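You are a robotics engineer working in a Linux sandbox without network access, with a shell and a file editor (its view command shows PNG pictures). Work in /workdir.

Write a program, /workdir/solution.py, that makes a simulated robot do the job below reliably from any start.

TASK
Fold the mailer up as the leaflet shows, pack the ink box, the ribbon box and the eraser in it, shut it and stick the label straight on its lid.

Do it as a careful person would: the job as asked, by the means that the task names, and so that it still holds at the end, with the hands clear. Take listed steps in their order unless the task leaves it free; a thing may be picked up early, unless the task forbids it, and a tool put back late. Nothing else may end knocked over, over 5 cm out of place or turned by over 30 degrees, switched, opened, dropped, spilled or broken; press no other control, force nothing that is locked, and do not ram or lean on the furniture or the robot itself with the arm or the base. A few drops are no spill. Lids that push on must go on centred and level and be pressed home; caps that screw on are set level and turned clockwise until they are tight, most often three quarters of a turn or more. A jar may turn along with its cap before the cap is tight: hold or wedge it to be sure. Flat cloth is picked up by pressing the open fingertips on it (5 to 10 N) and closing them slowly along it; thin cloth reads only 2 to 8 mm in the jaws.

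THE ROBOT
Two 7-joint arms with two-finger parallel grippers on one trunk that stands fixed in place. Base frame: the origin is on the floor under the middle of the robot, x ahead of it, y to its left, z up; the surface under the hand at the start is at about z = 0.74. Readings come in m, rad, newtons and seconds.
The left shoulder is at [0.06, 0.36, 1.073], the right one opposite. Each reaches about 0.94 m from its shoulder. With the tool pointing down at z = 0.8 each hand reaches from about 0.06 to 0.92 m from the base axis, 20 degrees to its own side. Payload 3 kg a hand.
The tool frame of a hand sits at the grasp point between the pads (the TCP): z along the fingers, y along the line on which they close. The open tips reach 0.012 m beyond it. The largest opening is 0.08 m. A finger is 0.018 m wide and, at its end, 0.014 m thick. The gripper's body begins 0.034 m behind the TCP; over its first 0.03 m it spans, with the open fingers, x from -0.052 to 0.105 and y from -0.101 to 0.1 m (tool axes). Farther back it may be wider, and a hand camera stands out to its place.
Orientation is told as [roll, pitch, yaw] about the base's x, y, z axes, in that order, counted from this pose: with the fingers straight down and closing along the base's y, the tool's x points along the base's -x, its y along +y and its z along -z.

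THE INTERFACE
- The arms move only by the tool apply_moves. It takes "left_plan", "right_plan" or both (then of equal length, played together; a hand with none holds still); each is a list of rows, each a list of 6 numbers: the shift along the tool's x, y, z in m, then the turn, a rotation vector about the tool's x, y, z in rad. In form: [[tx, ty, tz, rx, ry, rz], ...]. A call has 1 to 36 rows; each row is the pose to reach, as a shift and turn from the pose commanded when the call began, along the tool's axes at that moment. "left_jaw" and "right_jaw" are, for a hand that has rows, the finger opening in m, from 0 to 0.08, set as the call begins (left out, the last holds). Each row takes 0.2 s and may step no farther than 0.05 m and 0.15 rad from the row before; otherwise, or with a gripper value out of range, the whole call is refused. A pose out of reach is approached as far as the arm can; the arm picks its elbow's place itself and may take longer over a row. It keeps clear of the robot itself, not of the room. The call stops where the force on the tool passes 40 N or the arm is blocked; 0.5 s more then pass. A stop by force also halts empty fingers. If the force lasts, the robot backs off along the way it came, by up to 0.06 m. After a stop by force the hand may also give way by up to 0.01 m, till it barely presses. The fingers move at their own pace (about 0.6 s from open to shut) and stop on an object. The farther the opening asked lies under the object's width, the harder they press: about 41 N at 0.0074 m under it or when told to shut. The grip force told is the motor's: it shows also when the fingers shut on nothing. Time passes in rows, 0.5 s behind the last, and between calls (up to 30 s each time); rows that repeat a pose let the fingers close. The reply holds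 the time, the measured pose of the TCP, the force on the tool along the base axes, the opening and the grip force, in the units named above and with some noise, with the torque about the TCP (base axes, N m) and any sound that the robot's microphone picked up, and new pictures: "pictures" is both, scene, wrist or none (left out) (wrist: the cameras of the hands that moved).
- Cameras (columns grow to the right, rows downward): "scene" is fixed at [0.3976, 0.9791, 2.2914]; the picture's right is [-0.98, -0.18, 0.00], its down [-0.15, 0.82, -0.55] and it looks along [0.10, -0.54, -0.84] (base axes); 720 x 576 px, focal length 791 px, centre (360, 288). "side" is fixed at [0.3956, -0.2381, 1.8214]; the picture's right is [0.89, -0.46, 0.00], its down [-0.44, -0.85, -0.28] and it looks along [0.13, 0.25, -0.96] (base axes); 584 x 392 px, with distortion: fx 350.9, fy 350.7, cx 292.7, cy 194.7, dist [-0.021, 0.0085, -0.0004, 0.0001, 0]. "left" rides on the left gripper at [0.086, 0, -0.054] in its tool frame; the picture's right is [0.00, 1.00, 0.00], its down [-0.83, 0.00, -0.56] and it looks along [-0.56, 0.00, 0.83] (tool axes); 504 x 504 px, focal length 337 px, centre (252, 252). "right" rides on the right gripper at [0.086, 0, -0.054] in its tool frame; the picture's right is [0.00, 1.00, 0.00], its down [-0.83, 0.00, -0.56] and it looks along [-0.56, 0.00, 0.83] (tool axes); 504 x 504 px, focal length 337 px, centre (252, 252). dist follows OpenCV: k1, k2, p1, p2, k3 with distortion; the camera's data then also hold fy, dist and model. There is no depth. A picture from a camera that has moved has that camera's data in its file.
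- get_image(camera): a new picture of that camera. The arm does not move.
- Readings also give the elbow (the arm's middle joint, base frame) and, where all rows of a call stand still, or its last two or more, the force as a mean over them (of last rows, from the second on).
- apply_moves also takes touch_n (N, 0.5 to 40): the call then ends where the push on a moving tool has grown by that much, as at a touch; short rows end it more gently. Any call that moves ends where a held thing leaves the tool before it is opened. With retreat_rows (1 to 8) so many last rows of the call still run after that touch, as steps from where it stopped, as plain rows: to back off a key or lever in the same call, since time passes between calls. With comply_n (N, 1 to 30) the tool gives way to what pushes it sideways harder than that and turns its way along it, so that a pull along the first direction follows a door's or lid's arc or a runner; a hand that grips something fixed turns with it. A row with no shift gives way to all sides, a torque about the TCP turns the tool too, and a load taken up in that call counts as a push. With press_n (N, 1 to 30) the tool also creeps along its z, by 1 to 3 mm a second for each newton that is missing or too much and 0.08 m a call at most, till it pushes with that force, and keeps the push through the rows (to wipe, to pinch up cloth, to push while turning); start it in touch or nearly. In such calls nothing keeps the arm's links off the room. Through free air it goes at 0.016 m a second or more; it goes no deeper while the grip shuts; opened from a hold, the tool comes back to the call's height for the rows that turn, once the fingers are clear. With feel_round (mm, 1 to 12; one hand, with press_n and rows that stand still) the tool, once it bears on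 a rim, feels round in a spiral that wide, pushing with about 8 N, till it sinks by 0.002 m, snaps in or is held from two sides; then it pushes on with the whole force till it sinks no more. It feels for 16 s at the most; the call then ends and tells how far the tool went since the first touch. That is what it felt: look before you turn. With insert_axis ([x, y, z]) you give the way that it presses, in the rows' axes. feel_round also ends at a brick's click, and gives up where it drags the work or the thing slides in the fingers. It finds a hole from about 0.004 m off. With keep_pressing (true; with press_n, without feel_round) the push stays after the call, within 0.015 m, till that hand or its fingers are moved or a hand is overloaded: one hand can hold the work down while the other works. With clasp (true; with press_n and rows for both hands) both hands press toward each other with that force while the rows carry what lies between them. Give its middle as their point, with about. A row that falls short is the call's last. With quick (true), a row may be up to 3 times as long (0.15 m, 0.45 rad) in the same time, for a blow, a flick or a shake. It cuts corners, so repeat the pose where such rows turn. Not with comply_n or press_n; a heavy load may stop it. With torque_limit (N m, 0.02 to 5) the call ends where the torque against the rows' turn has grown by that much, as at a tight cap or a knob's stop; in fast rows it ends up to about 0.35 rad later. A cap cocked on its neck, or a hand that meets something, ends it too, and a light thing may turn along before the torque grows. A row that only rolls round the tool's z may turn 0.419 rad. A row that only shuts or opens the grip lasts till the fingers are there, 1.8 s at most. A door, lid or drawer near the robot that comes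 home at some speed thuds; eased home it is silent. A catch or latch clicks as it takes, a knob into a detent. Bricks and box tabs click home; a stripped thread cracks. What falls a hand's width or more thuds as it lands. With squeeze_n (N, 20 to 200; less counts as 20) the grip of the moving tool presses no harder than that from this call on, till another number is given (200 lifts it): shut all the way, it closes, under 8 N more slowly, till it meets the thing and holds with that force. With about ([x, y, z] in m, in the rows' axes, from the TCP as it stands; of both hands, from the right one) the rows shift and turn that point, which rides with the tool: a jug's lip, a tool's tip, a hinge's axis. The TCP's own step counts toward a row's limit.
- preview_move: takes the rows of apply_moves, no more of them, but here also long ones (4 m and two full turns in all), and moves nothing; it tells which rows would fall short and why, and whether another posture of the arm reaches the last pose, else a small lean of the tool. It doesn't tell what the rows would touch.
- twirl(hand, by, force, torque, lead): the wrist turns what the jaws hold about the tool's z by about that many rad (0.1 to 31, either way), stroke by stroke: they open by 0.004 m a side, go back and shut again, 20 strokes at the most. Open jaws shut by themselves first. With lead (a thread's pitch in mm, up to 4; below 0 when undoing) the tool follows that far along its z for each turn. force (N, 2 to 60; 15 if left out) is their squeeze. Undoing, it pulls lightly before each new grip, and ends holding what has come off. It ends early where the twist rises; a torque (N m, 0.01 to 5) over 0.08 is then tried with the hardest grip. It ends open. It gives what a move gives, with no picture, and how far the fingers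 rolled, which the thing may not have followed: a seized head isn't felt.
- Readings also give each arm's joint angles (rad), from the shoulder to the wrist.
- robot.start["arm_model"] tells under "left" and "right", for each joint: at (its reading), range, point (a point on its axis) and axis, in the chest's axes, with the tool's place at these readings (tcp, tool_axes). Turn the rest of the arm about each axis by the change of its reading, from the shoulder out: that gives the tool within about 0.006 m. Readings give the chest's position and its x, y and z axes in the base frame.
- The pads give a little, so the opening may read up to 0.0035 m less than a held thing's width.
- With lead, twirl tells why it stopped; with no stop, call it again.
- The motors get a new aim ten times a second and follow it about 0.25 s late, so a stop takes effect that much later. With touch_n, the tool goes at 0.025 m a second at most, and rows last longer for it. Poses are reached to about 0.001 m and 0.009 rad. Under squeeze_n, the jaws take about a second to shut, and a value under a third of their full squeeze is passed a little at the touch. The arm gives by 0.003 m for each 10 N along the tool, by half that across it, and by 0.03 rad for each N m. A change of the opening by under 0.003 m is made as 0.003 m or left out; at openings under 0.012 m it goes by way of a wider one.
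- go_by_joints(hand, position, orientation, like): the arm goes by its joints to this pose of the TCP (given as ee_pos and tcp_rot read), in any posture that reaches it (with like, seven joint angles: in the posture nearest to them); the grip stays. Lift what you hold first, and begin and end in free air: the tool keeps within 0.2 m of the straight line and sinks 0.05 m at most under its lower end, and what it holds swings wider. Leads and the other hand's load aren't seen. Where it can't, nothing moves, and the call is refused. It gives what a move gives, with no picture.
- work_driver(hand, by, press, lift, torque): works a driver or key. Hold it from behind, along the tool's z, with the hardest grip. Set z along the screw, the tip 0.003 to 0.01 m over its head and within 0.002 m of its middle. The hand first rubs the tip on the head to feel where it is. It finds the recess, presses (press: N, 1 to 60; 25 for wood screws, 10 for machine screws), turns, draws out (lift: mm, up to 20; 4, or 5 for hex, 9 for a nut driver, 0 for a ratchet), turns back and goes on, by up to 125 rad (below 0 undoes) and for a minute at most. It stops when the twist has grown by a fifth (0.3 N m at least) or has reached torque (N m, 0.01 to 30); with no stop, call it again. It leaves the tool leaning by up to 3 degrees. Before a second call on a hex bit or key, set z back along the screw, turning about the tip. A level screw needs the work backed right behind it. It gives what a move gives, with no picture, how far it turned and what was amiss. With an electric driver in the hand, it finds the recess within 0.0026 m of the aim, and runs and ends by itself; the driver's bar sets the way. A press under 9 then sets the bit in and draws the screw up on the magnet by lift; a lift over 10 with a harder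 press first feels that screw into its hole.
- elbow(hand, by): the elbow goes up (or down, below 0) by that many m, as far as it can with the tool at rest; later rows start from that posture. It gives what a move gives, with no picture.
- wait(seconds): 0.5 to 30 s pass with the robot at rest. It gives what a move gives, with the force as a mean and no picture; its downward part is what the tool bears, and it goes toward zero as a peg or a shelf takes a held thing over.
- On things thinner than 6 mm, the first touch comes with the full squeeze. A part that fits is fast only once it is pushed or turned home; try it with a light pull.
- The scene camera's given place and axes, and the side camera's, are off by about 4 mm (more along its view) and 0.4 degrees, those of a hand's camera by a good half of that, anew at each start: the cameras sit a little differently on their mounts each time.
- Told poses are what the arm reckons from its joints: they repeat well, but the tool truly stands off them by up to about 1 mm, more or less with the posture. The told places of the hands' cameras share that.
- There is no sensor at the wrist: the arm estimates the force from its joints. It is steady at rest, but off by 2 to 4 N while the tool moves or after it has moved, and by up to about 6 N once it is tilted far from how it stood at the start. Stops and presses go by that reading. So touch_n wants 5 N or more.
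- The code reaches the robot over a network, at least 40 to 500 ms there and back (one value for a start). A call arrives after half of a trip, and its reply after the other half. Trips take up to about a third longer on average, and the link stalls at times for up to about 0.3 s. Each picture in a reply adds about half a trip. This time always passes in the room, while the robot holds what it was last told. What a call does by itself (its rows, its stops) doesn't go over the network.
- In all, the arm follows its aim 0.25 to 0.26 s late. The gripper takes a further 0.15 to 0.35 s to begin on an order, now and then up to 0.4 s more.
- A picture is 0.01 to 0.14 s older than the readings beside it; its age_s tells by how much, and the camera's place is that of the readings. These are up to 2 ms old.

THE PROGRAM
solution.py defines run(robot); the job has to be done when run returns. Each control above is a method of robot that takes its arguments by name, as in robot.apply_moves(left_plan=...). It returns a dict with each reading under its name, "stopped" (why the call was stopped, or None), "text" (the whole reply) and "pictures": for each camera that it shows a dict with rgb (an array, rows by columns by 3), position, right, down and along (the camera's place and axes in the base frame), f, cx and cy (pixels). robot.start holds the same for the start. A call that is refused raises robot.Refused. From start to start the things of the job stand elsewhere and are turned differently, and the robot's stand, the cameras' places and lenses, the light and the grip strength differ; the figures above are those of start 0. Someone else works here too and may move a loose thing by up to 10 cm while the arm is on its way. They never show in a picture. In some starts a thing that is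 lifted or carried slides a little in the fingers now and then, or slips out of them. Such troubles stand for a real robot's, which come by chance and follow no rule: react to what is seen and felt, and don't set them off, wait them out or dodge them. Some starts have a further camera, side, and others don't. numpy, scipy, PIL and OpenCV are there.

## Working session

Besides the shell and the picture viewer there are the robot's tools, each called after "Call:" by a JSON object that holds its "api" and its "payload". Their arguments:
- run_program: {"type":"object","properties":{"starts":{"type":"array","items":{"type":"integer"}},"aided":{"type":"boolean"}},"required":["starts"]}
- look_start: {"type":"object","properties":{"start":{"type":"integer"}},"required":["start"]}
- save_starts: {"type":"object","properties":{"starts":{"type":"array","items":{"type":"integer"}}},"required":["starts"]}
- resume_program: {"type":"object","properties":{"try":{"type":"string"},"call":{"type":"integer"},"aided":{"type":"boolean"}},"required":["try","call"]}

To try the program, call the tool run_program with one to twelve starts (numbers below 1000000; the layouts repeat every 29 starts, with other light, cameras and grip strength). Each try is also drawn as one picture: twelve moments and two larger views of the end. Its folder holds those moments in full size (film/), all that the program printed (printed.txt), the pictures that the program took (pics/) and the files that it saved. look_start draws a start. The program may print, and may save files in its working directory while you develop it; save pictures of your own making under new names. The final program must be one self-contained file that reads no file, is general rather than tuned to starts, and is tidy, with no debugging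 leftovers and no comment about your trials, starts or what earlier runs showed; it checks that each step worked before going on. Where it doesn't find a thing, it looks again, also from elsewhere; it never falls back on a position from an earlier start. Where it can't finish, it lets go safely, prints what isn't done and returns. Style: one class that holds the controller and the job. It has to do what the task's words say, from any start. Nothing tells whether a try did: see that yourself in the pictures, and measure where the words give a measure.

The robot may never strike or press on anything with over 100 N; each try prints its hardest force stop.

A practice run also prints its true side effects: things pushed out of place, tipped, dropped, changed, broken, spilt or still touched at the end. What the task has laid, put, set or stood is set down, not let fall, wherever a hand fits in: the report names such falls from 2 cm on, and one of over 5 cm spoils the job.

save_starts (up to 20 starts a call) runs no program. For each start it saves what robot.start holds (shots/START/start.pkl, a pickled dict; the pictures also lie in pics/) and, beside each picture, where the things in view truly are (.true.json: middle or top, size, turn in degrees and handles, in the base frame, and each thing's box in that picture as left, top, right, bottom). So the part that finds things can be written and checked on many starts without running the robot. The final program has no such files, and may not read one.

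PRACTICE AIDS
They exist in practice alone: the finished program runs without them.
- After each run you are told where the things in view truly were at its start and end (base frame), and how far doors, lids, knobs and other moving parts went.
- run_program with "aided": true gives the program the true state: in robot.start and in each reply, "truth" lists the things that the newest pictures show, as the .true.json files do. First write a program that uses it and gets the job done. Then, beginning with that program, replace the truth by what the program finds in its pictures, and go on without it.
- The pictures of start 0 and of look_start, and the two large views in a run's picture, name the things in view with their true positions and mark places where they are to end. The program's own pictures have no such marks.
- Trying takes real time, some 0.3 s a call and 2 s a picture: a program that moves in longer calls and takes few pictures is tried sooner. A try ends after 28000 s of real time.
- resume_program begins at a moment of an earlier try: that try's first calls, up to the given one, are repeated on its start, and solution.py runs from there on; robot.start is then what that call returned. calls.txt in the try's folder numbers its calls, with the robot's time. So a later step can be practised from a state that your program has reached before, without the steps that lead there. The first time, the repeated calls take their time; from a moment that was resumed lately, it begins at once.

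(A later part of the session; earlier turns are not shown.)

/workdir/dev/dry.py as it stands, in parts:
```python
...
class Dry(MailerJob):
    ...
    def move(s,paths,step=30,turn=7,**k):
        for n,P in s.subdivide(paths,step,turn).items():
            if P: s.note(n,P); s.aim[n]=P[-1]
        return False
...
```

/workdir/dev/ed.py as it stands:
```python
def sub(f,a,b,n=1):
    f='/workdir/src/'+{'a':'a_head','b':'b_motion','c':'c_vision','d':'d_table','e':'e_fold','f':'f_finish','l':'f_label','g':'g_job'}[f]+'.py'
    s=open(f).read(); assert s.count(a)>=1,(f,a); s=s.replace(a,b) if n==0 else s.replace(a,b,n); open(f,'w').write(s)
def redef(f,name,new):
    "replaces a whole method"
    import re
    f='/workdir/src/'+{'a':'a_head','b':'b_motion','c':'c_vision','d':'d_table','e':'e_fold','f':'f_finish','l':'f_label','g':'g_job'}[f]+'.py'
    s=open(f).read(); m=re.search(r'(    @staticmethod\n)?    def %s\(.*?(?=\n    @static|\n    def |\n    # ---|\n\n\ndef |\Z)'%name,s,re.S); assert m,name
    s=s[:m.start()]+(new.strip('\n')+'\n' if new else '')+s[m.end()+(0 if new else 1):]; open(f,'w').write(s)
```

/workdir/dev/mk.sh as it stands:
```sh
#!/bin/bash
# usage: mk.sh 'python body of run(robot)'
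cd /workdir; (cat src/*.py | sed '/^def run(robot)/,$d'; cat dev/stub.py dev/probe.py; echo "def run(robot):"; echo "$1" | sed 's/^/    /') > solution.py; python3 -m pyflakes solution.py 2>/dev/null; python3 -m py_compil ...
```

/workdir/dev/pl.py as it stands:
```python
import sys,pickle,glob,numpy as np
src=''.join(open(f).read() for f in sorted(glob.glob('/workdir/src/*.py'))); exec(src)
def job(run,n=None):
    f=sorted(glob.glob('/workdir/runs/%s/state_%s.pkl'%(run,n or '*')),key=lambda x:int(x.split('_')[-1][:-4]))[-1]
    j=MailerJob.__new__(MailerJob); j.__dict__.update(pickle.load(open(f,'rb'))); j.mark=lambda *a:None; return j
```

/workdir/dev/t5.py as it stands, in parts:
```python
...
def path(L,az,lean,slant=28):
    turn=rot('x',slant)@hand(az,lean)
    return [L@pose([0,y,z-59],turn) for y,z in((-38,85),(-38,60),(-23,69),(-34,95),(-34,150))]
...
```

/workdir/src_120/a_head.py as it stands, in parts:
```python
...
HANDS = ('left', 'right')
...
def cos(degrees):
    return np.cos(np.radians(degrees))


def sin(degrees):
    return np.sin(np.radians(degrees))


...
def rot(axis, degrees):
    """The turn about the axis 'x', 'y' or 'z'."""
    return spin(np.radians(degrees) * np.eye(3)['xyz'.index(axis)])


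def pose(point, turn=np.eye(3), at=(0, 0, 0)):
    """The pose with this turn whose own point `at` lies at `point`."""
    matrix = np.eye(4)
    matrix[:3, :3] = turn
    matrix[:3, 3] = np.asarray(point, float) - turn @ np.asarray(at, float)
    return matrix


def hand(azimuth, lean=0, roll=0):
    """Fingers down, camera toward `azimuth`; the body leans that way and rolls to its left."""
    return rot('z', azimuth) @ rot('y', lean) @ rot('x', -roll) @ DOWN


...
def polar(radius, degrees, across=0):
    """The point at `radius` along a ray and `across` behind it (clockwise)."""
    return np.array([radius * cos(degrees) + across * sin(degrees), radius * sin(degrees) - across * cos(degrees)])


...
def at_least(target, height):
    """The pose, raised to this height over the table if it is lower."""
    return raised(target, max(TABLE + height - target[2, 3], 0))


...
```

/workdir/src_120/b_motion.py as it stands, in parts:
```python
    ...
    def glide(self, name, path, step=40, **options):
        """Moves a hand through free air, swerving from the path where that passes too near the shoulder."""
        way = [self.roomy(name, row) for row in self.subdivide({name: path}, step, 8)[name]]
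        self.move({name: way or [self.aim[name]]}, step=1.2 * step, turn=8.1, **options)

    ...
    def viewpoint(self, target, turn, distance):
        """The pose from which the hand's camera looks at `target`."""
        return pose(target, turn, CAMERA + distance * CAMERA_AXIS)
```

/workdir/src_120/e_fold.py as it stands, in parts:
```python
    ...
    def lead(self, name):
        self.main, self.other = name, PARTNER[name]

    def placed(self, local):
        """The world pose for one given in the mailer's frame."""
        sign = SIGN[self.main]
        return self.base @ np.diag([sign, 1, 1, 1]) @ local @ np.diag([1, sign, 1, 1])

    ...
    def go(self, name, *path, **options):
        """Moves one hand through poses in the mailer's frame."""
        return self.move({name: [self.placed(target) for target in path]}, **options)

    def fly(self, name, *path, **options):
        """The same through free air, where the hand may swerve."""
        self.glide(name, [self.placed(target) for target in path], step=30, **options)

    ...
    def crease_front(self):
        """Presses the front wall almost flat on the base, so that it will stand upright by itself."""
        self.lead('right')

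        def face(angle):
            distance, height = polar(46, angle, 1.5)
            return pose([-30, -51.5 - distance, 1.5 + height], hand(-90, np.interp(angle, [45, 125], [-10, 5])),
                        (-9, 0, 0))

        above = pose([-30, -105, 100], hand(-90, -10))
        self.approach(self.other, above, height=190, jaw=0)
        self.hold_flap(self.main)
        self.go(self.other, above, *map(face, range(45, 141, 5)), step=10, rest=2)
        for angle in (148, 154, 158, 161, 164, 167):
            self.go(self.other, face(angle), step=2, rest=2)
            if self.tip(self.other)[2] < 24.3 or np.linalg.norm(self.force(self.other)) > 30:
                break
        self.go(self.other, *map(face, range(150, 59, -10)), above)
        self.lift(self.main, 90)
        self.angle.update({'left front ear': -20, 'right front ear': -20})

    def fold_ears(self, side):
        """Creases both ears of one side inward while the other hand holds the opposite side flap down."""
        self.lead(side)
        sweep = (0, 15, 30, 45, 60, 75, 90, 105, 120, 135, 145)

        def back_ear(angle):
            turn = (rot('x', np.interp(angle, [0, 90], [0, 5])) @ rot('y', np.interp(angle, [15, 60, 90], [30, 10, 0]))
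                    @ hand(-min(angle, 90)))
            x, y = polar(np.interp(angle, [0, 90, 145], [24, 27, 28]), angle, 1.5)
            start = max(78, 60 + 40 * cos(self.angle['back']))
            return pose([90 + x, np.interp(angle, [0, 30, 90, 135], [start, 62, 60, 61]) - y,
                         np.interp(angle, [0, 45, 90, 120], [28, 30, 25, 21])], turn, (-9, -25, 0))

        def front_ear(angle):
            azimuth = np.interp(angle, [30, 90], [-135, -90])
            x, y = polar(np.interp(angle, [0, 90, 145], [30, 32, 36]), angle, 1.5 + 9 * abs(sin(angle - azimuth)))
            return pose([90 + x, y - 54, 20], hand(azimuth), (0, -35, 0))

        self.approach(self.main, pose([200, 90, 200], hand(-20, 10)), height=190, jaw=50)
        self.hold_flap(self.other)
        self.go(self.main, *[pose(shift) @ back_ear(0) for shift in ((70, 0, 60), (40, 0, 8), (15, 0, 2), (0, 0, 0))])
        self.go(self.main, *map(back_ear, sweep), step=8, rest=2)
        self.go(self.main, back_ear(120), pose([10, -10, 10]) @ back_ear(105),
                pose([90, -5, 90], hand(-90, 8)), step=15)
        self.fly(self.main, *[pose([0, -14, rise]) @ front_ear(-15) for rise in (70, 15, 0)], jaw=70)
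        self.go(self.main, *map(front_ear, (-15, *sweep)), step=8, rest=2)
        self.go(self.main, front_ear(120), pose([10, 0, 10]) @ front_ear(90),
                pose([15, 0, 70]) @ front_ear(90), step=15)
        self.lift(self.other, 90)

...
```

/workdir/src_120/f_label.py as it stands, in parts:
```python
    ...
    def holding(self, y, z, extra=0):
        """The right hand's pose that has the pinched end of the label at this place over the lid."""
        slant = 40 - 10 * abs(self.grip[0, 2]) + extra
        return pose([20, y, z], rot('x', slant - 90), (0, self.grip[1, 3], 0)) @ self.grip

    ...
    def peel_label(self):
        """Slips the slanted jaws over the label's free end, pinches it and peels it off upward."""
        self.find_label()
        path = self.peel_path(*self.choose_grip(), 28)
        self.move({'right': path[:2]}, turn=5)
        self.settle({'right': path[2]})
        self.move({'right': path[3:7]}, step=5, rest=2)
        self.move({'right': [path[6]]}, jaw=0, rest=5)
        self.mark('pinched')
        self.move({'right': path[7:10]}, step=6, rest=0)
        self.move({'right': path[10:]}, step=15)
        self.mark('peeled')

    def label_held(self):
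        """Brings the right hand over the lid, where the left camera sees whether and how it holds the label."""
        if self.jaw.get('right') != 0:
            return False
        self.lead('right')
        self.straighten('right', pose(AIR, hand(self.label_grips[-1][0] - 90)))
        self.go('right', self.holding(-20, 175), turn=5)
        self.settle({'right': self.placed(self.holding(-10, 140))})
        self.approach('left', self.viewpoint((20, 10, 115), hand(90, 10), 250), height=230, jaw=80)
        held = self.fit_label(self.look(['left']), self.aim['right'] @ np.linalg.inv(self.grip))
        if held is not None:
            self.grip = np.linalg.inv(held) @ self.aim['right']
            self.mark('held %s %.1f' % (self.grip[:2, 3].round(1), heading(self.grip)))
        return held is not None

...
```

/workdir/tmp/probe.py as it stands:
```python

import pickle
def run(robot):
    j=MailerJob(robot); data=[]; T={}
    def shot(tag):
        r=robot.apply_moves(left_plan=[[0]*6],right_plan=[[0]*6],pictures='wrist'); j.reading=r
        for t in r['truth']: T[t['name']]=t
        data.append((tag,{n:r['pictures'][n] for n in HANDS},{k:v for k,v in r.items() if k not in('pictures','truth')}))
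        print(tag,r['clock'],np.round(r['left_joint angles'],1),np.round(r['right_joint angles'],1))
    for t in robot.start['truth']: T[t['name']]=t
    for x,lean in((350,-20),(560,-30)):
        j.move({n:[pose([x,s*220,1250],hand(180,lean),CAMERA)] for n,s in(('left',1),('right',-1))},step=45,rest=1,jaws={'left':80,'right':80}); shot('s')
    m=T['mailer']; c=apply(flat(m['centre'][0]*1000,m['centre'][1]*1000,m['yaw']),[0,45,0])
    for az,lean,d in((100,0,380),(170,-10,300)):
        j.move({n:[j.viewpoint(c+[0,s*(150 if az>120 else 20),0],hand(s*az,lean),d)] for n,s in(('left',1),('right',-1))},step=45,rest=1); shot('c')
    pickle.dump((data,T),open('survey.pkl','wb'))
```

```bash
cd /workdir; cat > /tmp/e.py <<'EOF'
from ed import *
sub('l', """        self.move({'right': path[7:10]}, step=6, rest=0)
        self.move({'right': path[10:]}, step=15)
""", """        try:
            self.move({'right': path[7:10]}, step=6, rest=0)
            self.move({'right': path[10:]}, step=15)
        except RuntimeError as trouble:
            print('holding on after:', trouble)
            self.glide('right', [at_least(self.aim['right'], 200)], step=20)
""")
sub('l', "self.placed(self.holding(-10, 140))", "self.placed(self.holding(-10, 155))")
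sub('l', "self.viewpoint((20, 10, 115), hand(90, 10), 250), height=230", "self.viewpoint((20, 10, 130), hand(90, 10), 250), height=245")
sub('e', """        def front_ear(angle):
            azimuth = np.interp(angle, [30, 90], [-135, -90])
            x, y = polar(np.interp(angle, [0, 90, 145], [30, 32, 36]), angle, 1.5 + 9 * abs(sin(angle - azimuth)))
            return pose([90 + x, y - 54, 20], hand(azimuth), (0, -35, 0))
""", """        def front_ear(angle, lean=0):
            azimuth = np.interp(angle, [30, 90], [-135, -90])
            x, y = polar(np.interp(angle, [0, 90, 145], [30, 32, 36]), angle, 1.5 + 9 * abs(sin(angle - azimuth)))
            return pose([90 + x, y - 54, 20], rot('x', -lean) @ hand(azimuth), (0, -35, 0))
""")
sub('e', """        self.fly(self.main, *[pose([0, -14, rise]) @ front_ear(-15) for rise in (70, 15, 0)], jaw=70)
""", """        self.go(self.main, *[pose([0, -12 - 45 * cos(self.angle['front']), rise]) @ front_ear(-15, rise / 10)
                             for rise in (70, 15, 0)], jaw=70)
""")
sub('e', """        self.lead(side)
        sweep = (0, 15""", """        if self.angle['front'] < 78 and max(self.angle[f'{name} front ear'] for name in HANDS) < 20:
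            self.crease_front()
        self.lead(side)
        sweep = (0, 15""")
sub('e', """        self.angle.update({'left front ear': -20, 'right front ear': -20})
""", """        self.angle.update({'front': 86, 'left front ear': -20, 'right front ear': -20})
""")
EOF
cd dev; PYTHONPATH=. python3 /tmp/e.py; python3 dry.py; cd ..; dev/mk.sh '
def setup(j):
    j.spy().lab=True; j.spy().n=579
    j.base=flat(390,25,-84.3); j.angle.update({h:90 for h in HINGES}); j.jaw={"right":0,"left":80}
    turn=rot("x",28)@hand(180,0)
    j.label=j.aim["right"]@np.linalg.inv(pose([0,-23,10],turn))
    j.grip=pose([0,-29,0],rot("x",90)@hand(180,0)); j.label_grips.sort(key=lambda o:o==(180,0))
    path=j.peel_path(180,0,28)
    print(j.reading["right_joint angles"])
    print("PREVIEW coarse",j.robot.preview_move(right_plan=j.rows("right",path[7:]))["text"])
    print("PREVIEW fine",j.robot.preview_move(right_plan=j.rows("right",j.subdivide({"right":path[7:10]},6,7)["right"]))["text"])
    try:
        j.move({"right": path[7:10]}, step=6, rest=0)
        j.move({"right": path[10:]}, step=15)
    except RuntimeError as trouble:
        print("holding on after:", trouble, j.reading["text"][-700:])
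        j.glide("right", [at_least(j.aim["right"], 200)], step=20)
    j.grey={n:np.ones(3) for n in HANDS}
    print(j.persist(j.label_held))
    j.attempt(j.lay_label); j.attempt(j.rub_label)
dev(robot,[setup])'
```

```text
                       355,80  376,150   365,30    372,0  415,170  365,-40  400,100  440,135
fold_front R               55      126       27       18      162        7       94      144
fold_back L                22      -11       67       95       10      125       39       49
crease_front L             40        9       85      113       32      141       59       71
fold_ears L                11        1       38       58       28       73       43       62
pinch_front L              24        6       65       89       27      113       47       64
fly R                      45      106       27       15      148        9       93      146
steady_back L              28       11       65       89       38      113       52       71
fly L                       8        8        8       20       15       32       22       48
fold_inner L               -4        7       19       36       43       48       34       69
fold_tuck R                63      131       34       19      171        8      108      161
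```

Call:
{"api": "resume_program", "payload": {"try": "120_start120", "call": 579, "aided": true}}

```text
start 120: the program ran to its end; ended at 1470 s after 44 calls; force stops 0; side effects: none; picture: runs/123_start120/film.png
truly, at the start (base frame, m): mailer middle [0.413, -0.049, 0.741], turned 19.0 degrees; ink box middle [0.361, 0.313, 0.749], turned -81.0 degrees; mailer inside top [0.412, -0.045, 0.743], turned 19.0 degrees; ribbon box middle [0.539, 0.192, 0.748], turned 159.0 degrees; eraser middle [0.341, -0.247, 0.748], turned -28.0 degrees; label middle [0.38, -0.369, 0.799], turned -82.0 degrees; mailer right lid wing middle [0.458, 0.135, 0.741], turned to 0.0 degrees (shut 90.0, open 0.0); mailer right back ear middle [0.494, 0.062, 0.741], turned to 0.0 degrees (shut 90.0, open 0.0); mailer right inner wall middle [0.588, 0.012, 0.741], turned to -0.0 degrees (shut 90.0, open 0.0); mailer tuck flap middle [0.337, 0.171, 0.741], turned to -0.0 degrees (shut 90.0, open 0.0); label feeder middle [0.417, -0.364, 0.775], turned -82.0 degrees; mailer right wall top middle [0.559, 0.002, 0.741], turned to -0.0 degrees (shut 90.0, open 0.0); mailer lid middle [0.361, 0.101, 0.741], turned to -0.0 degrees (shut 90.0, open 0.0); mailer right outer wall middle [0.529, -0.009, 0.741], turned to -0.0 degrees (shut 90.0, open 0.0); mailer back wall middle [0.387, 0.027, 0.741], turned to -0.0 degrees (shut 90.0, open 0.0); mailer right front ear middle [0.545, -0.086, 0.741], turned to -0.0 degrees (shut 90.0, open 0.0)
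truly, at the end (base frame, m): mailer middle [0.39, 0.023, 0.741], turned -84.0 degrees; ink box middle [0.389, 0.068, 0.752], turned 6.0 degrees; mailer inside top [0.394, 0.024, 0.743], turned -84.0 degrees; ribbon box middle [0.397, -0.018, 0.751], turned -174.0 degrees; eraser middle [0.4, 0.02, 0.751], turned 6.0 degrees; label middle [0.395, -0.016, 0.798], turned -101.0 degrees; mailer lid middle [0.391, 0.023, 0.796], turned to 91.5 degrees (shut 90.0, open 0.0); mailer tuck flap middle [0.342, 0.018, 0.769], turned to 88.0 degrees (shut 90.0, open 0.0); mailer front wall middle [0.339, 0.018, 0.77], turned to 89.3 degrees (shut 90.0, open 0.0); mailer right wall top middle [0.4, -0.066, 0.799], turned to 87.3 degrees (shut 90.0, open 0.0); mailer right lid wing middle [0.4, -0.057, 0.775], turned to 91.5 degrees (shut 90.0, open 0.0); mailer right front ear middle [0.371, -0.069, 0.769], turned to 89.4 degrees (shut 90.0, open 0.0); mailer right inner wall middle [0.4, -0.062, 0.771], turned to 92.0 degrees (shut 90.0, open 0.0); mailer right outer wall middle [0.4, -0.07, 0.77], turned to 89.5 degrees (shut 90.0, open 0.0); mailer back wall middle [0.441, 0.029, 0.77], turned to 91.2 degrees (shut 90.0, open 0.0); mailer right back ear middle [0.428, -0.063, 0.768], turned to 89.4 degrees (shut 90.0, open 0.0)
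truly, parts that move: mailer right lid wing turns from 90 (shut) to 0 (open) degrees: 0 at the start, -0.3 to 172 on the way, 91.5 at the end; mailer right back ear turns from 90 (shut) to 0 (open) degrees: 0 at the start, -1.4 to 147.6 on the way, 89.4 at the end; mailer right inner wall turns from 90 (shut) to 0 (open) degrees: -0 at the start, -0.1 to 154.5 on the way, 92 at the end; mailer tuck flap turns from 90 (shut) to 0 (open) degrees: -0 at the start, -2.5 to 111.9 on the way, 88 at the end; mailer right wall top turns from 90 (shut) to 0 (open) degrees: -0 at the start, -0.5 to 90.3 on the way, 87.3 at the end; mailer lid turns from 90 (shut) to 0 (open) degrees: -0 at the start, -58.2 to 91.5 on the way, 91.5 at the end; mailer right outer wall turns from 90 (shut) to 0 (open) degrees: -0 at the start, -0.1 to 90.5 on the way, 89.5 at the end; mailer back wall turns from 90 (shut) to 0 (open) degrees: -0 at the start, -0 to 91.3 on the way, 91.2 at the end
[0.056, 0.005, -0.297, 2.92, 1.73, 0.719, -0.456]
PREVIEW coarse every row is in reach
PREVIEW fine every row is in reach
False
```

```bash
cd /workdir; wc -l src/*; cat src/f_label.py
```

```text
  167 src/a_head.py
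  174 src/b_motion.py
  212 src/c_vision.py
  342 src/d_table.py
  389 src/e_fold.py
  201 src/f_finish.py
  163 src/f_label.py
   86 src/g_job.py
 1734 total
    # ---------------------------------------------------------------- the label
    # Its frame has the origin in its middle and y along its length, toward the feeder's roll.

    def label_contrast(self, views, place, depth):
        """How much brighter the label's rim is than its surroundings, were it in this place."""
        rim = [((normal + along * normal[[1, 0, 2]]) * (30, 40, 0), normal)
               for normal in np.r_[np.eye(3)[:2], -np.eye(3)[:2]] for along in np.linspace(-0.9, 0.9, 16)]
        lines = apply(place, [point + np.outer((-1, -0.5, 0.5, 1), depth * normal) for point, normal in rim])
        steps = []
        for view in views:
            pixels = self.project(view, lines)
            light = self.sample(view['light'], pixels) / view['level']
            steps.append(light @ (0.5, 0.5, -0.5, -0.5) * self.sample(view['clear'], pixels).all(1))
        return np.mean(steps)

    def fit_label(self, views, place):
        """The label's frame near `place` and in its plane, or None if there is no label."""
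        for depth in (12, 6, 3, 1.5):
            place = climb(lambda guess: self.label_contrast(views, guess, depth), place, (depth / 3, depth / 8))
        self.mark('label contrast %.2f' % self.label_contrast(views, place, 3))
        return place if self.label_contrast(views, place, 3) > 0.3 else None

    def spot_label(self, views):
        """Where something looks most like the white label between the dark cheeks of a feeder that faces the robot."""
        pixels = [self.project(view, GRID + (0, 0, FEEDER)) for view in views]
        seen = sum(self.sample(view['clear'], at) for view, at in zip(views, pixels))
        shade = sum(self.sample(np.clip(2 * np.log(view['light'] / view['level']), -1, 1) * view['clear'], at)
                    for view, at in zip(views, pixels))
        shade = (shade / np.maximum(seen, 1)).astype(np.float32)
        best, found, middle = -np.inf, None, 22
        for yaw in range(-160, -19, 7):
            template = np.zeros((2 * middle + 1,) * 2)
            for weight, across, along in FEEDER_SHADES:
                part = np.zeros_like(template)
                self.paint(part, self.cells(apply(flat(*GRID[middle, middle, :2], yaw), corners(across, along, [0]))))
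                template += weight * part / part.sum()
            score = cv2.filter2D(shade, -1, template, borderType=cv2.BORDER_CONSTANT)
            if score.max() > best:
                best, found = score.max(), raised(flat(*GRID.reshape(-1, 3)[score.argmax(), :2], yaw), FEEDER)
        self.mark('label spot %.2f' % best)
        return found

    def find_label(self):
        """Finds the label on its feeder from close by; looks over the table again if it isn't there."""
        for shift in (None, 0, -90, 90):
            if shift is not None:
                self.label = self.spot_label(self.overview(shift))
            self.withdraw('left')
            self.travel('right', self.viewpoint(self.label[:3, 3], hand(180, -20), 250), height=200, jaw=80)
            found = self.fit_label(self.look(['right']), self.label)
            if found is not None:
                self.label = found
                return
        raise RuntimeError('the label was not found')

    def peel_path(self, azimuth, lean, slant):
        """Poses down to the label's free end, under it, up to where the jaws shut on it, and away with it."""
        turn, rise = rot('x', slant) @ hand(azimuth, lean), 4 * abs(sin(lean)) - FEEDER
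        path = [self.label @ pose([0, y, z + rise], turn) for y, z in
                ((-20, 125), (-38, 85), (-38, 60), (-27, 60), (-24, 64), (-23, 69), (-27, 76), (-34, 95), (-34, 150),
                 (-15, 200))]
        return [pose(AIR, path[0][:3, :3]), *path]

    def holding(self, y, z, extra=0):
        """The right hand's pose that has the pinched end of the label at this place over the lid."""
        slant = 40 - 10 * abs(self.grip[0, 2]) + extra
        return pose([20, y, z], rot('x', slant - 90), (0, self.grip[1, 3], 0)) @ self.grip

    def choose_grip(self):
        """The first way to hold the label in which the arm can both peel it and lay it, if possible with reserve."""
        for extra in (4, 0):
            for azimuth, lean in self.label_grips:
                self.travel('right', pose(AIR, hand(azimuth - 90)), height=230, jaw=24)
                self.grip = pose([0, -29 - 3 * abs(sin(lean)), 0], rot('x', 90) @ hand(azimuth, lean))
                paths = [self.peel_path(azimuth, lean, 28 + extra),
                         [self.base @ self.holding(y, z, extra)
                          for y, z in ((-20, 175), (-28, 70), (-70, 110), (-70, 200))]]
                if not any('short by' in self.robot.preview_move(right_plan=self.rows('right', path))['text']
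                           for path in paths):
                    self.label_grips.sort(key=lambda other: other == (azimuth, lean))
                    self.mark('grip %d %d %d' % (azimuth, lean, extra))
                    return azimuth, lean
        raise RuntimeError('the label is out of reach')

    def peel_label(self):
        """Slips the slanted jaws over the label's free end, pinches it and peels it off upward."""
        self.find_label()
        path = self.peel_path(*self.choose_grip(), 28)
        self.move({'right': path[:2]}, turn=5)
        self.settle({'right': path[2]})
        self.move({'right': path[3:7]}, step=5, rest=2)
        self.move({'right': [path[6]]}, jaw=0, rest=5)
        self.mark('pinched')
        try:
            self.move({'right': path[7:10]}, step=6, rest=0)
            self.move({'right': path[10:]}, step=15)
        except RuntimeError as trouble:
            print('holding on after:', trouble)
            self.glide('right', [at_least(self.aim['right'], 200)], step=20)
        self.mark('peeled')

    def label_held(self):
        """Brings the right hand over the lid, where the left camera sees whether and how it holds the label."""
        if self.jaw.get('right') != 0:
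            return False
        self.lead('right')
        self.straighten('right', pose(AIR, hand(self.label_grips[-1][0] - 90)))
        self.go('right', self.holding(-20, 175), turn=5)
        self.settle({'right': self.placed(self.holding(-10, 155))})
        self.approach('left', self.viewpoint((20, 10, 130), hand(90, 10), 250), height=245, jaw=80)
        held = self.fit_label(self.look(['left']), self.aim['right'] @ np.linalg.inv(self.grip))
        if held is not None:
            self.grip = np.linalg.inv(held) @ self.aim['right']
            self.mark('held %s %.1f' % (self.grip[:2, 3].round(1), heading(self.grip)))
        return held is not None

    def lay_label(self):
        """Sets the label's far edge on the lid, lays the rest down and lets go while the left hand holds it on."""
        def tips(angle, slack):
            return self.holding(*polar(40 - self.grip[1, 3] - slack, 180 - angle) + (40, 59.5))

        low = 11 + 3 * abs(self.grip[0, 2])
        self.go('left', pose([20, 75, 130], hand(90, 35)), jaw=20)
        self.go('right', raised(tips(52, 0), 8), tips(52, 0), tips(44, 0.3), tips(36, 0.7), tips(26, 1.2),
                tips(17, 1.8), tips(low, 2.3), step=4, rest=2)
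        self.mark('laid')
        self.go('left', pose([20, 50, 85], hand(90, 35)), pose([20, 27, 70], hand(90, 35)), step=15, rest=2)
        self.hold_down('left', 9)
        self.nudge('right', (0, 0, 2), jaw=6, rest=4)
        self.go('right', *[pose([0, *shift]) @ self.local(self.aim['right'])
                           for shift in ((-6, 5), (-14, 9), (-24, 13), (-42, 35))], step=6)
        self.mark('released')
        self.lift('left', 60)

    def rub_label(self):
        """Dabs the label on from the lid's hinge toward its front, which also presses the lid home."""
        self.lead('left')

        def finger(y, z):
            return pose([-20, y, z], hand(-90))

        self.withdraw('right')
        self.approach('left', finger(12, 68), jaw=0)
        self.hold_down('left', 10)
        depth = self.local(self.aim['left'])[2, 3]
        self.go('left', finger(12, 70), step=4)
        for y in range(28, -34, -12):
            pressed = finger(y, depth + (y - 12) / 18)
            self.go('left', finger(y, 70), *[raised(pressed, rise) for rise in (11, 8, 7, 6, 5, 4, 3, 1.5, 0)], rest=2)
            self.go('left', finger(y, 60), finger(y, 64), finger(y, 70))

    def labelled(self):
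        """Whether the lid is shut and the label lies straight on it."""
        if self.inspect({'lid': 90}) > 10:
            return False
        self.withdraw('right')
        self.travel('left', self.base @ self.viewpoint((20, 0, 60), hand(180, -20), 250), jaw=80)
        found = self.fit_label(self.look(['left']), self.base @ pose([20, 0, 59.5]))
        if found is None:
            return False
        found = np.linalg.inv(self.base) @ found
        self.mark('label at %s %.1f' % (found[:2, 3].round(1), heading(found)))
        return abs(heading(found)) < 5 and (abs(found[:2, 3]) < (50, 10)).all()
```

```bash
cd /workdir; cat src/b_motion.py; cat dev/final.sh dev/mk.sh; ls
```

```text
    # ---------------------------------------------------------------- moving

    def measured(self, name):
        turn = Rotation.from_euler('xyz', self.reading[name + '_tcp_rot']).as_matrix() @ hand(180)
        return pose(1000 * np.array(self.reading[name + '_ee_pos']), turn, (0, 0, -TIP))

    def rows(self, name, poses):
        """The poses as rows of apply_moves."""
        shift = pose([0, 0, -TIP])
        start = np.linalg.inv(self.aim[name] @ shift)
        steps = [start @ target @ shift for target in poses]
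        return [[*(step[:3, 3] / 1000).tolist(), *Rotation.from_matrix(step[:3, :3]).as_rotvec().tolist()]
                for step in steps]

    def subdivide(self, paths, step, turn):
        """Paths of equal length whose rows are at most `step` mm and `turn` degrees apart."""
        legs = max(len(path) for path in paths.values())
        paths = {name: [self.aim[name], *path, *[path[-1]] * (legs - len(path))] for name, path in paths.items()}
        result = {name: [] for name in paths}
        for leg in range(legs):
            ends = {name: (path[leg], path[leg + 1]) for name, path in paths.items()}
            turns = {name: Rotation.from_matrix(a[:3, :3].T @ b[:3, :3]) for name, (a, b) in ends.items()}
            count = max(max(np.linalg.norm(b[:3, 3] - a[:3, 3]) / step, np.degrees(turns[name].magnitude()) / turn)
                        for name, (a, b) in ends.items())
            count = int(np.ceil(count - 1e-6))
            for name, (a, b) in ends.items():
                for part in np.arange(1, count + 1) / count:
                    result[name].append(pose(a[:3, 3] + part * (b[:3, 3] - a[:3, 3]),
                                             a[:3, :3] @ (turns[name] ** part).as_matrix()))
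        return result

    def move(self, paths, step=30, turn=7, rest=1, jaw=None, patient=True, **options):
        """Takes the hands through their poses. Returns whether a touch that was asked for ended it.
        Card that slips under a finger gives a jolt that stops both arms; after one such stop they go on."""
        paths = {name: path + [paths[name][-1]] * (rest + (not path))
                 for name, path in self.subdivide(paths, step, turn).items()}
        orders = {}
        for name in paths:
            if jaw not in (None, self.jaw.get(name)):
                self.jaw[name], orders[name + '_jaw'] = jaw, jaw / 1000
        while any(paths.values()):
            plans = {name: self.rows(name, path[:22]) for name, path in paths.items()}
            count = len(next(iter(plans.values())))
            self.reading = self.robot.apply_moves(**{name + '_plan': rows for name, rows in plans.items()},
                                                  **orders, **options)
            stop = self.reading['stopped']
            if not stop and 'out of reach' not in self.reading['text']:
                orders = {}
                self.aim.update({name: path[count - 1] for name, path in paths.items()})
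                paths = {name: path[count:] for name, path in paths.items()}
                continue
            before, self.aim = self.aim, {name: self.measured(name) for name in HANDS}
            if orders:
                self.jaw.update(dict.fromkeys(paths))
            if not stop:
                raise RuntimeError('a pose is out of reach')
            if 'as was asked' in stop:
                return True
            if 'left the tool' not in stop:
                if not patient or max(np.linalg.norm(self.reading[name + '_wrist_force']) for name in HANDS) > 25:
                    raise RuntimeError(stop)
                patient = False
            for name in before.keys() - paths.keys():
                if np.linalg.norm((before[name] - self.aim[name])[:3, 3]) > 2:
                    self.move({name: [before[name]]}, step=3, patient=False)
            row = re.search(r'row (\d+)', stop)
            count = max(int(row.group(1)) - 2, 0) if row else count - 1
            return self.move({name: path[count:] for name, path in paths.items()}, step, turn, 4, jaw, patient,
                             **options)
        return False

    def settle(self, targets, **options):
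        """Moves through free air and takes up what the hands stand off their aim."""
        self.move({name: [target] for name, target in targets.items()}, step=20, rest=2, **options)
        self.aim.update({name: self.measured(name) for name in targets})

    @staticmethod
    def twist(name, target):
        """The hand's heading, counted outward from straight ahead, in the range that its wrist can turn through."""
        side = np.cross(target[:3, 1], [0, 0, -1])
        return wrap(-SIGN[name] * np.degrees(np.arctan2(side[1], side[0])) - 125) + 125

    @staticmethod
    def wrist_room(name, target):
        """How much nearer to the shoulder the wrist could come in this pose."""
        offset = apply(target, (0, 0, -WRIST)) - SHOULDER[name]
        along = offset @ target[:3, 2]
        return np.hypot(along, np.sqrt(offset @ offset - along ** 2) - 88) - 211

    def roomy(self, name, target):
        """The pose, shifted ahead as far as it takes to keep the wrist off the shoulder."""
        while self.wrist_room(name, target) < 8:
            target = pose([2, 0, 0]) @ target
        return target

    def glide(self, name, path, step=40, **options):
        """Moves a hand through free air, swerving from the path where that passes too near the shoulder."""
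        way = [self.roomy(name, row) for row in self.subdivide({name: path}, step, 8)[name]]
        self.move({name: way or [self.aim[name]]}, step=1.2 * step, turn=8.1, **options)

    def travel(self, name, target, height=110, jaw=None):
        """Goes up, out to its own side, along while it turns the way round that the wrist allows, in and down.
        An arm that has wound itself up on the way is unwound high above the table."""
        start, sign, via = self.aim[name], SIGN[name], []
        twists = self.twist(name, start), self.twist(name, target)
        if np.linalg.norm((target - start)[:2, 3]) > 25 or np.ptp(twists) > 20:
            first, last = (at_least(end, height) for end in (start, target))
            out, back = (pose([0, -sign * max(sign * (end - self.aim[PARTNER[name]])[1, 3] + 280, 0), 0]) @ end
                         for end in (first, last))
            halfway = [pose((out + back)[:3, 3] / 2, hand(-sign * np.mean(twists)))] * int(np.ptp(twists) > 140)
            aloft = pose([530, -sign * max(380, -sign * back[1, 3]), TABLE + 340], back[:3, :3])
            upright = back[2, 2] < -cos(32)
            try:
                self.glide(name, [first, out, *halfway, back], rest=0, jaw=jaw)
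                wound = upright and (np.abs(self.reading[name + '_joint angles'])[[2, 4]] > (1.3, 2)).any()
                if wound:
                    self.glide(name, [at_least(back, 340), aloft], rest=0)
            except RuntimeError as trouble:
                lowest = 60 if 'at its end' in self.reading['text'] else 115
                wound = 'out of reach' in str(trouble) and self.aim[name][2, 3] > TABLE + lowest
                if not wound:
                    raise
            if wound:
                self.straighten(name, aloft)
                self.glide(name, [at_least(back, 340), back], rest=0)
            elif upright:
                self.straighten(name)
            via = [last]
        self.glide(name, [*via, target], step=30, rest=2, jaw=jaw)
        self.aim[name] = self.measured(name)

    def in_turn(self, middle):
        """The hands in the order in which they can part: first the one that is farthest across the `middle` (y)."""
        return sorted(HANDS, key=lambda name: SIGN[name] * (middle - self.aim[name][1, 3]))

    def withdraw(self, name):
        side = -SIGN[name]
        self.travel(name, pose([480, side * (380 + max(side * self.base[1, 3], 0)), 1040], hand(180)), height=200)

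    def straighten(self, name, goal=None):
        """Brings the elbow up and a little outward, away from the other arm. The hand stays or ends at `goal`."""
        target, joints = self.aim[name] if goal is None else goal, np.array(self.reading[name + '_joint angles'])
        x, y = (apply(target, (0, 0, -WRIST)) - SHOULDER[name])[:2]
        bearing = SIGN[name] * np.arctan2(y, x)
        like = np.array([bearing - 0.2, joints[1], 0.2, joints[3], 0, max(joints[5], 0.5),
                         np.radians(self.twist(name, target) - 180) + bearing])
        if goal is None and abs(joints[2] - like[2]) < 0.25:
            return
        angles = Rotation.from_matrix(target[:3, :3] @ hand(180).T).as_euler('xyz')
        try:
            self.reading = self.robot.go_by_joints(hand=name, position=(apply(target, (0, 0, -TIP)) / 1000).tolist(),
                                                   orientation=angles.tolist(), like=like.tolist())
        except self.robot.Refused:
            return
        self.aim[name] = self.measured(name)

    def recover(self, trouble):
        """After a step has failed: sets down what is carried, lets go and lifts both hands, last the one that holds
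        the work down."""
        print('trouble:', trouble)
        self.aim = {name: self.measured(name) for name in HANDS}
        for name in sorted(HANDS, key=lambda name: self.reading[name + '_wrist_force'][2]):
            try:
                if self.reading[name + '_opening'] > 0.02 and self.jaw.get(name) == 0:
                    self.move({name: [raised(self.aim[name], TABLE + 5 - self.aim[name][2, 3])]}, step=5, touch_n=6)
                if self.aim[name][2, 3] < TABLE + 150:
                    self.let_go(name, 20)
            except RuntimeError as further:
                print('trouble:', further)

    def viewpoint(self, target, turn, distance):
        """The pose from which the hand's camera looks at `target`."""
        return pose(target, turn, CAMERA + distance * CAMERA_AXIS)

#!/bin/bash
# builds the stripped, self-contained solution.py
cd /workdir; cat src/*.py | grep -v 'self\.mark(' > solution.py; python3 -m pyflakes solution.py 2>/dev/null; python3 -m py_compile solution.py; grep -n 'ab(' solution.py | grep -v 'rub_lab\|_label(' ; wc -l solution.py
#!/bin/bash
# usage: mk.sh 'python body of run(robot)'
cd /workdir; (cat src/*.py | sed '/^def run(robot)/,$d'; cat dev/stub.py dev/probe.py; echo "def run(robot):"; echo "$1" | sed 's/^/    /') > solution.py; python3 -m pyflakes solution.py 2>/dev/null; python3 -m py_compile solution.py
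__pycache__
dev
pics
runs
shots
solution.py
src
src_119
src_120
start0
tmp
```

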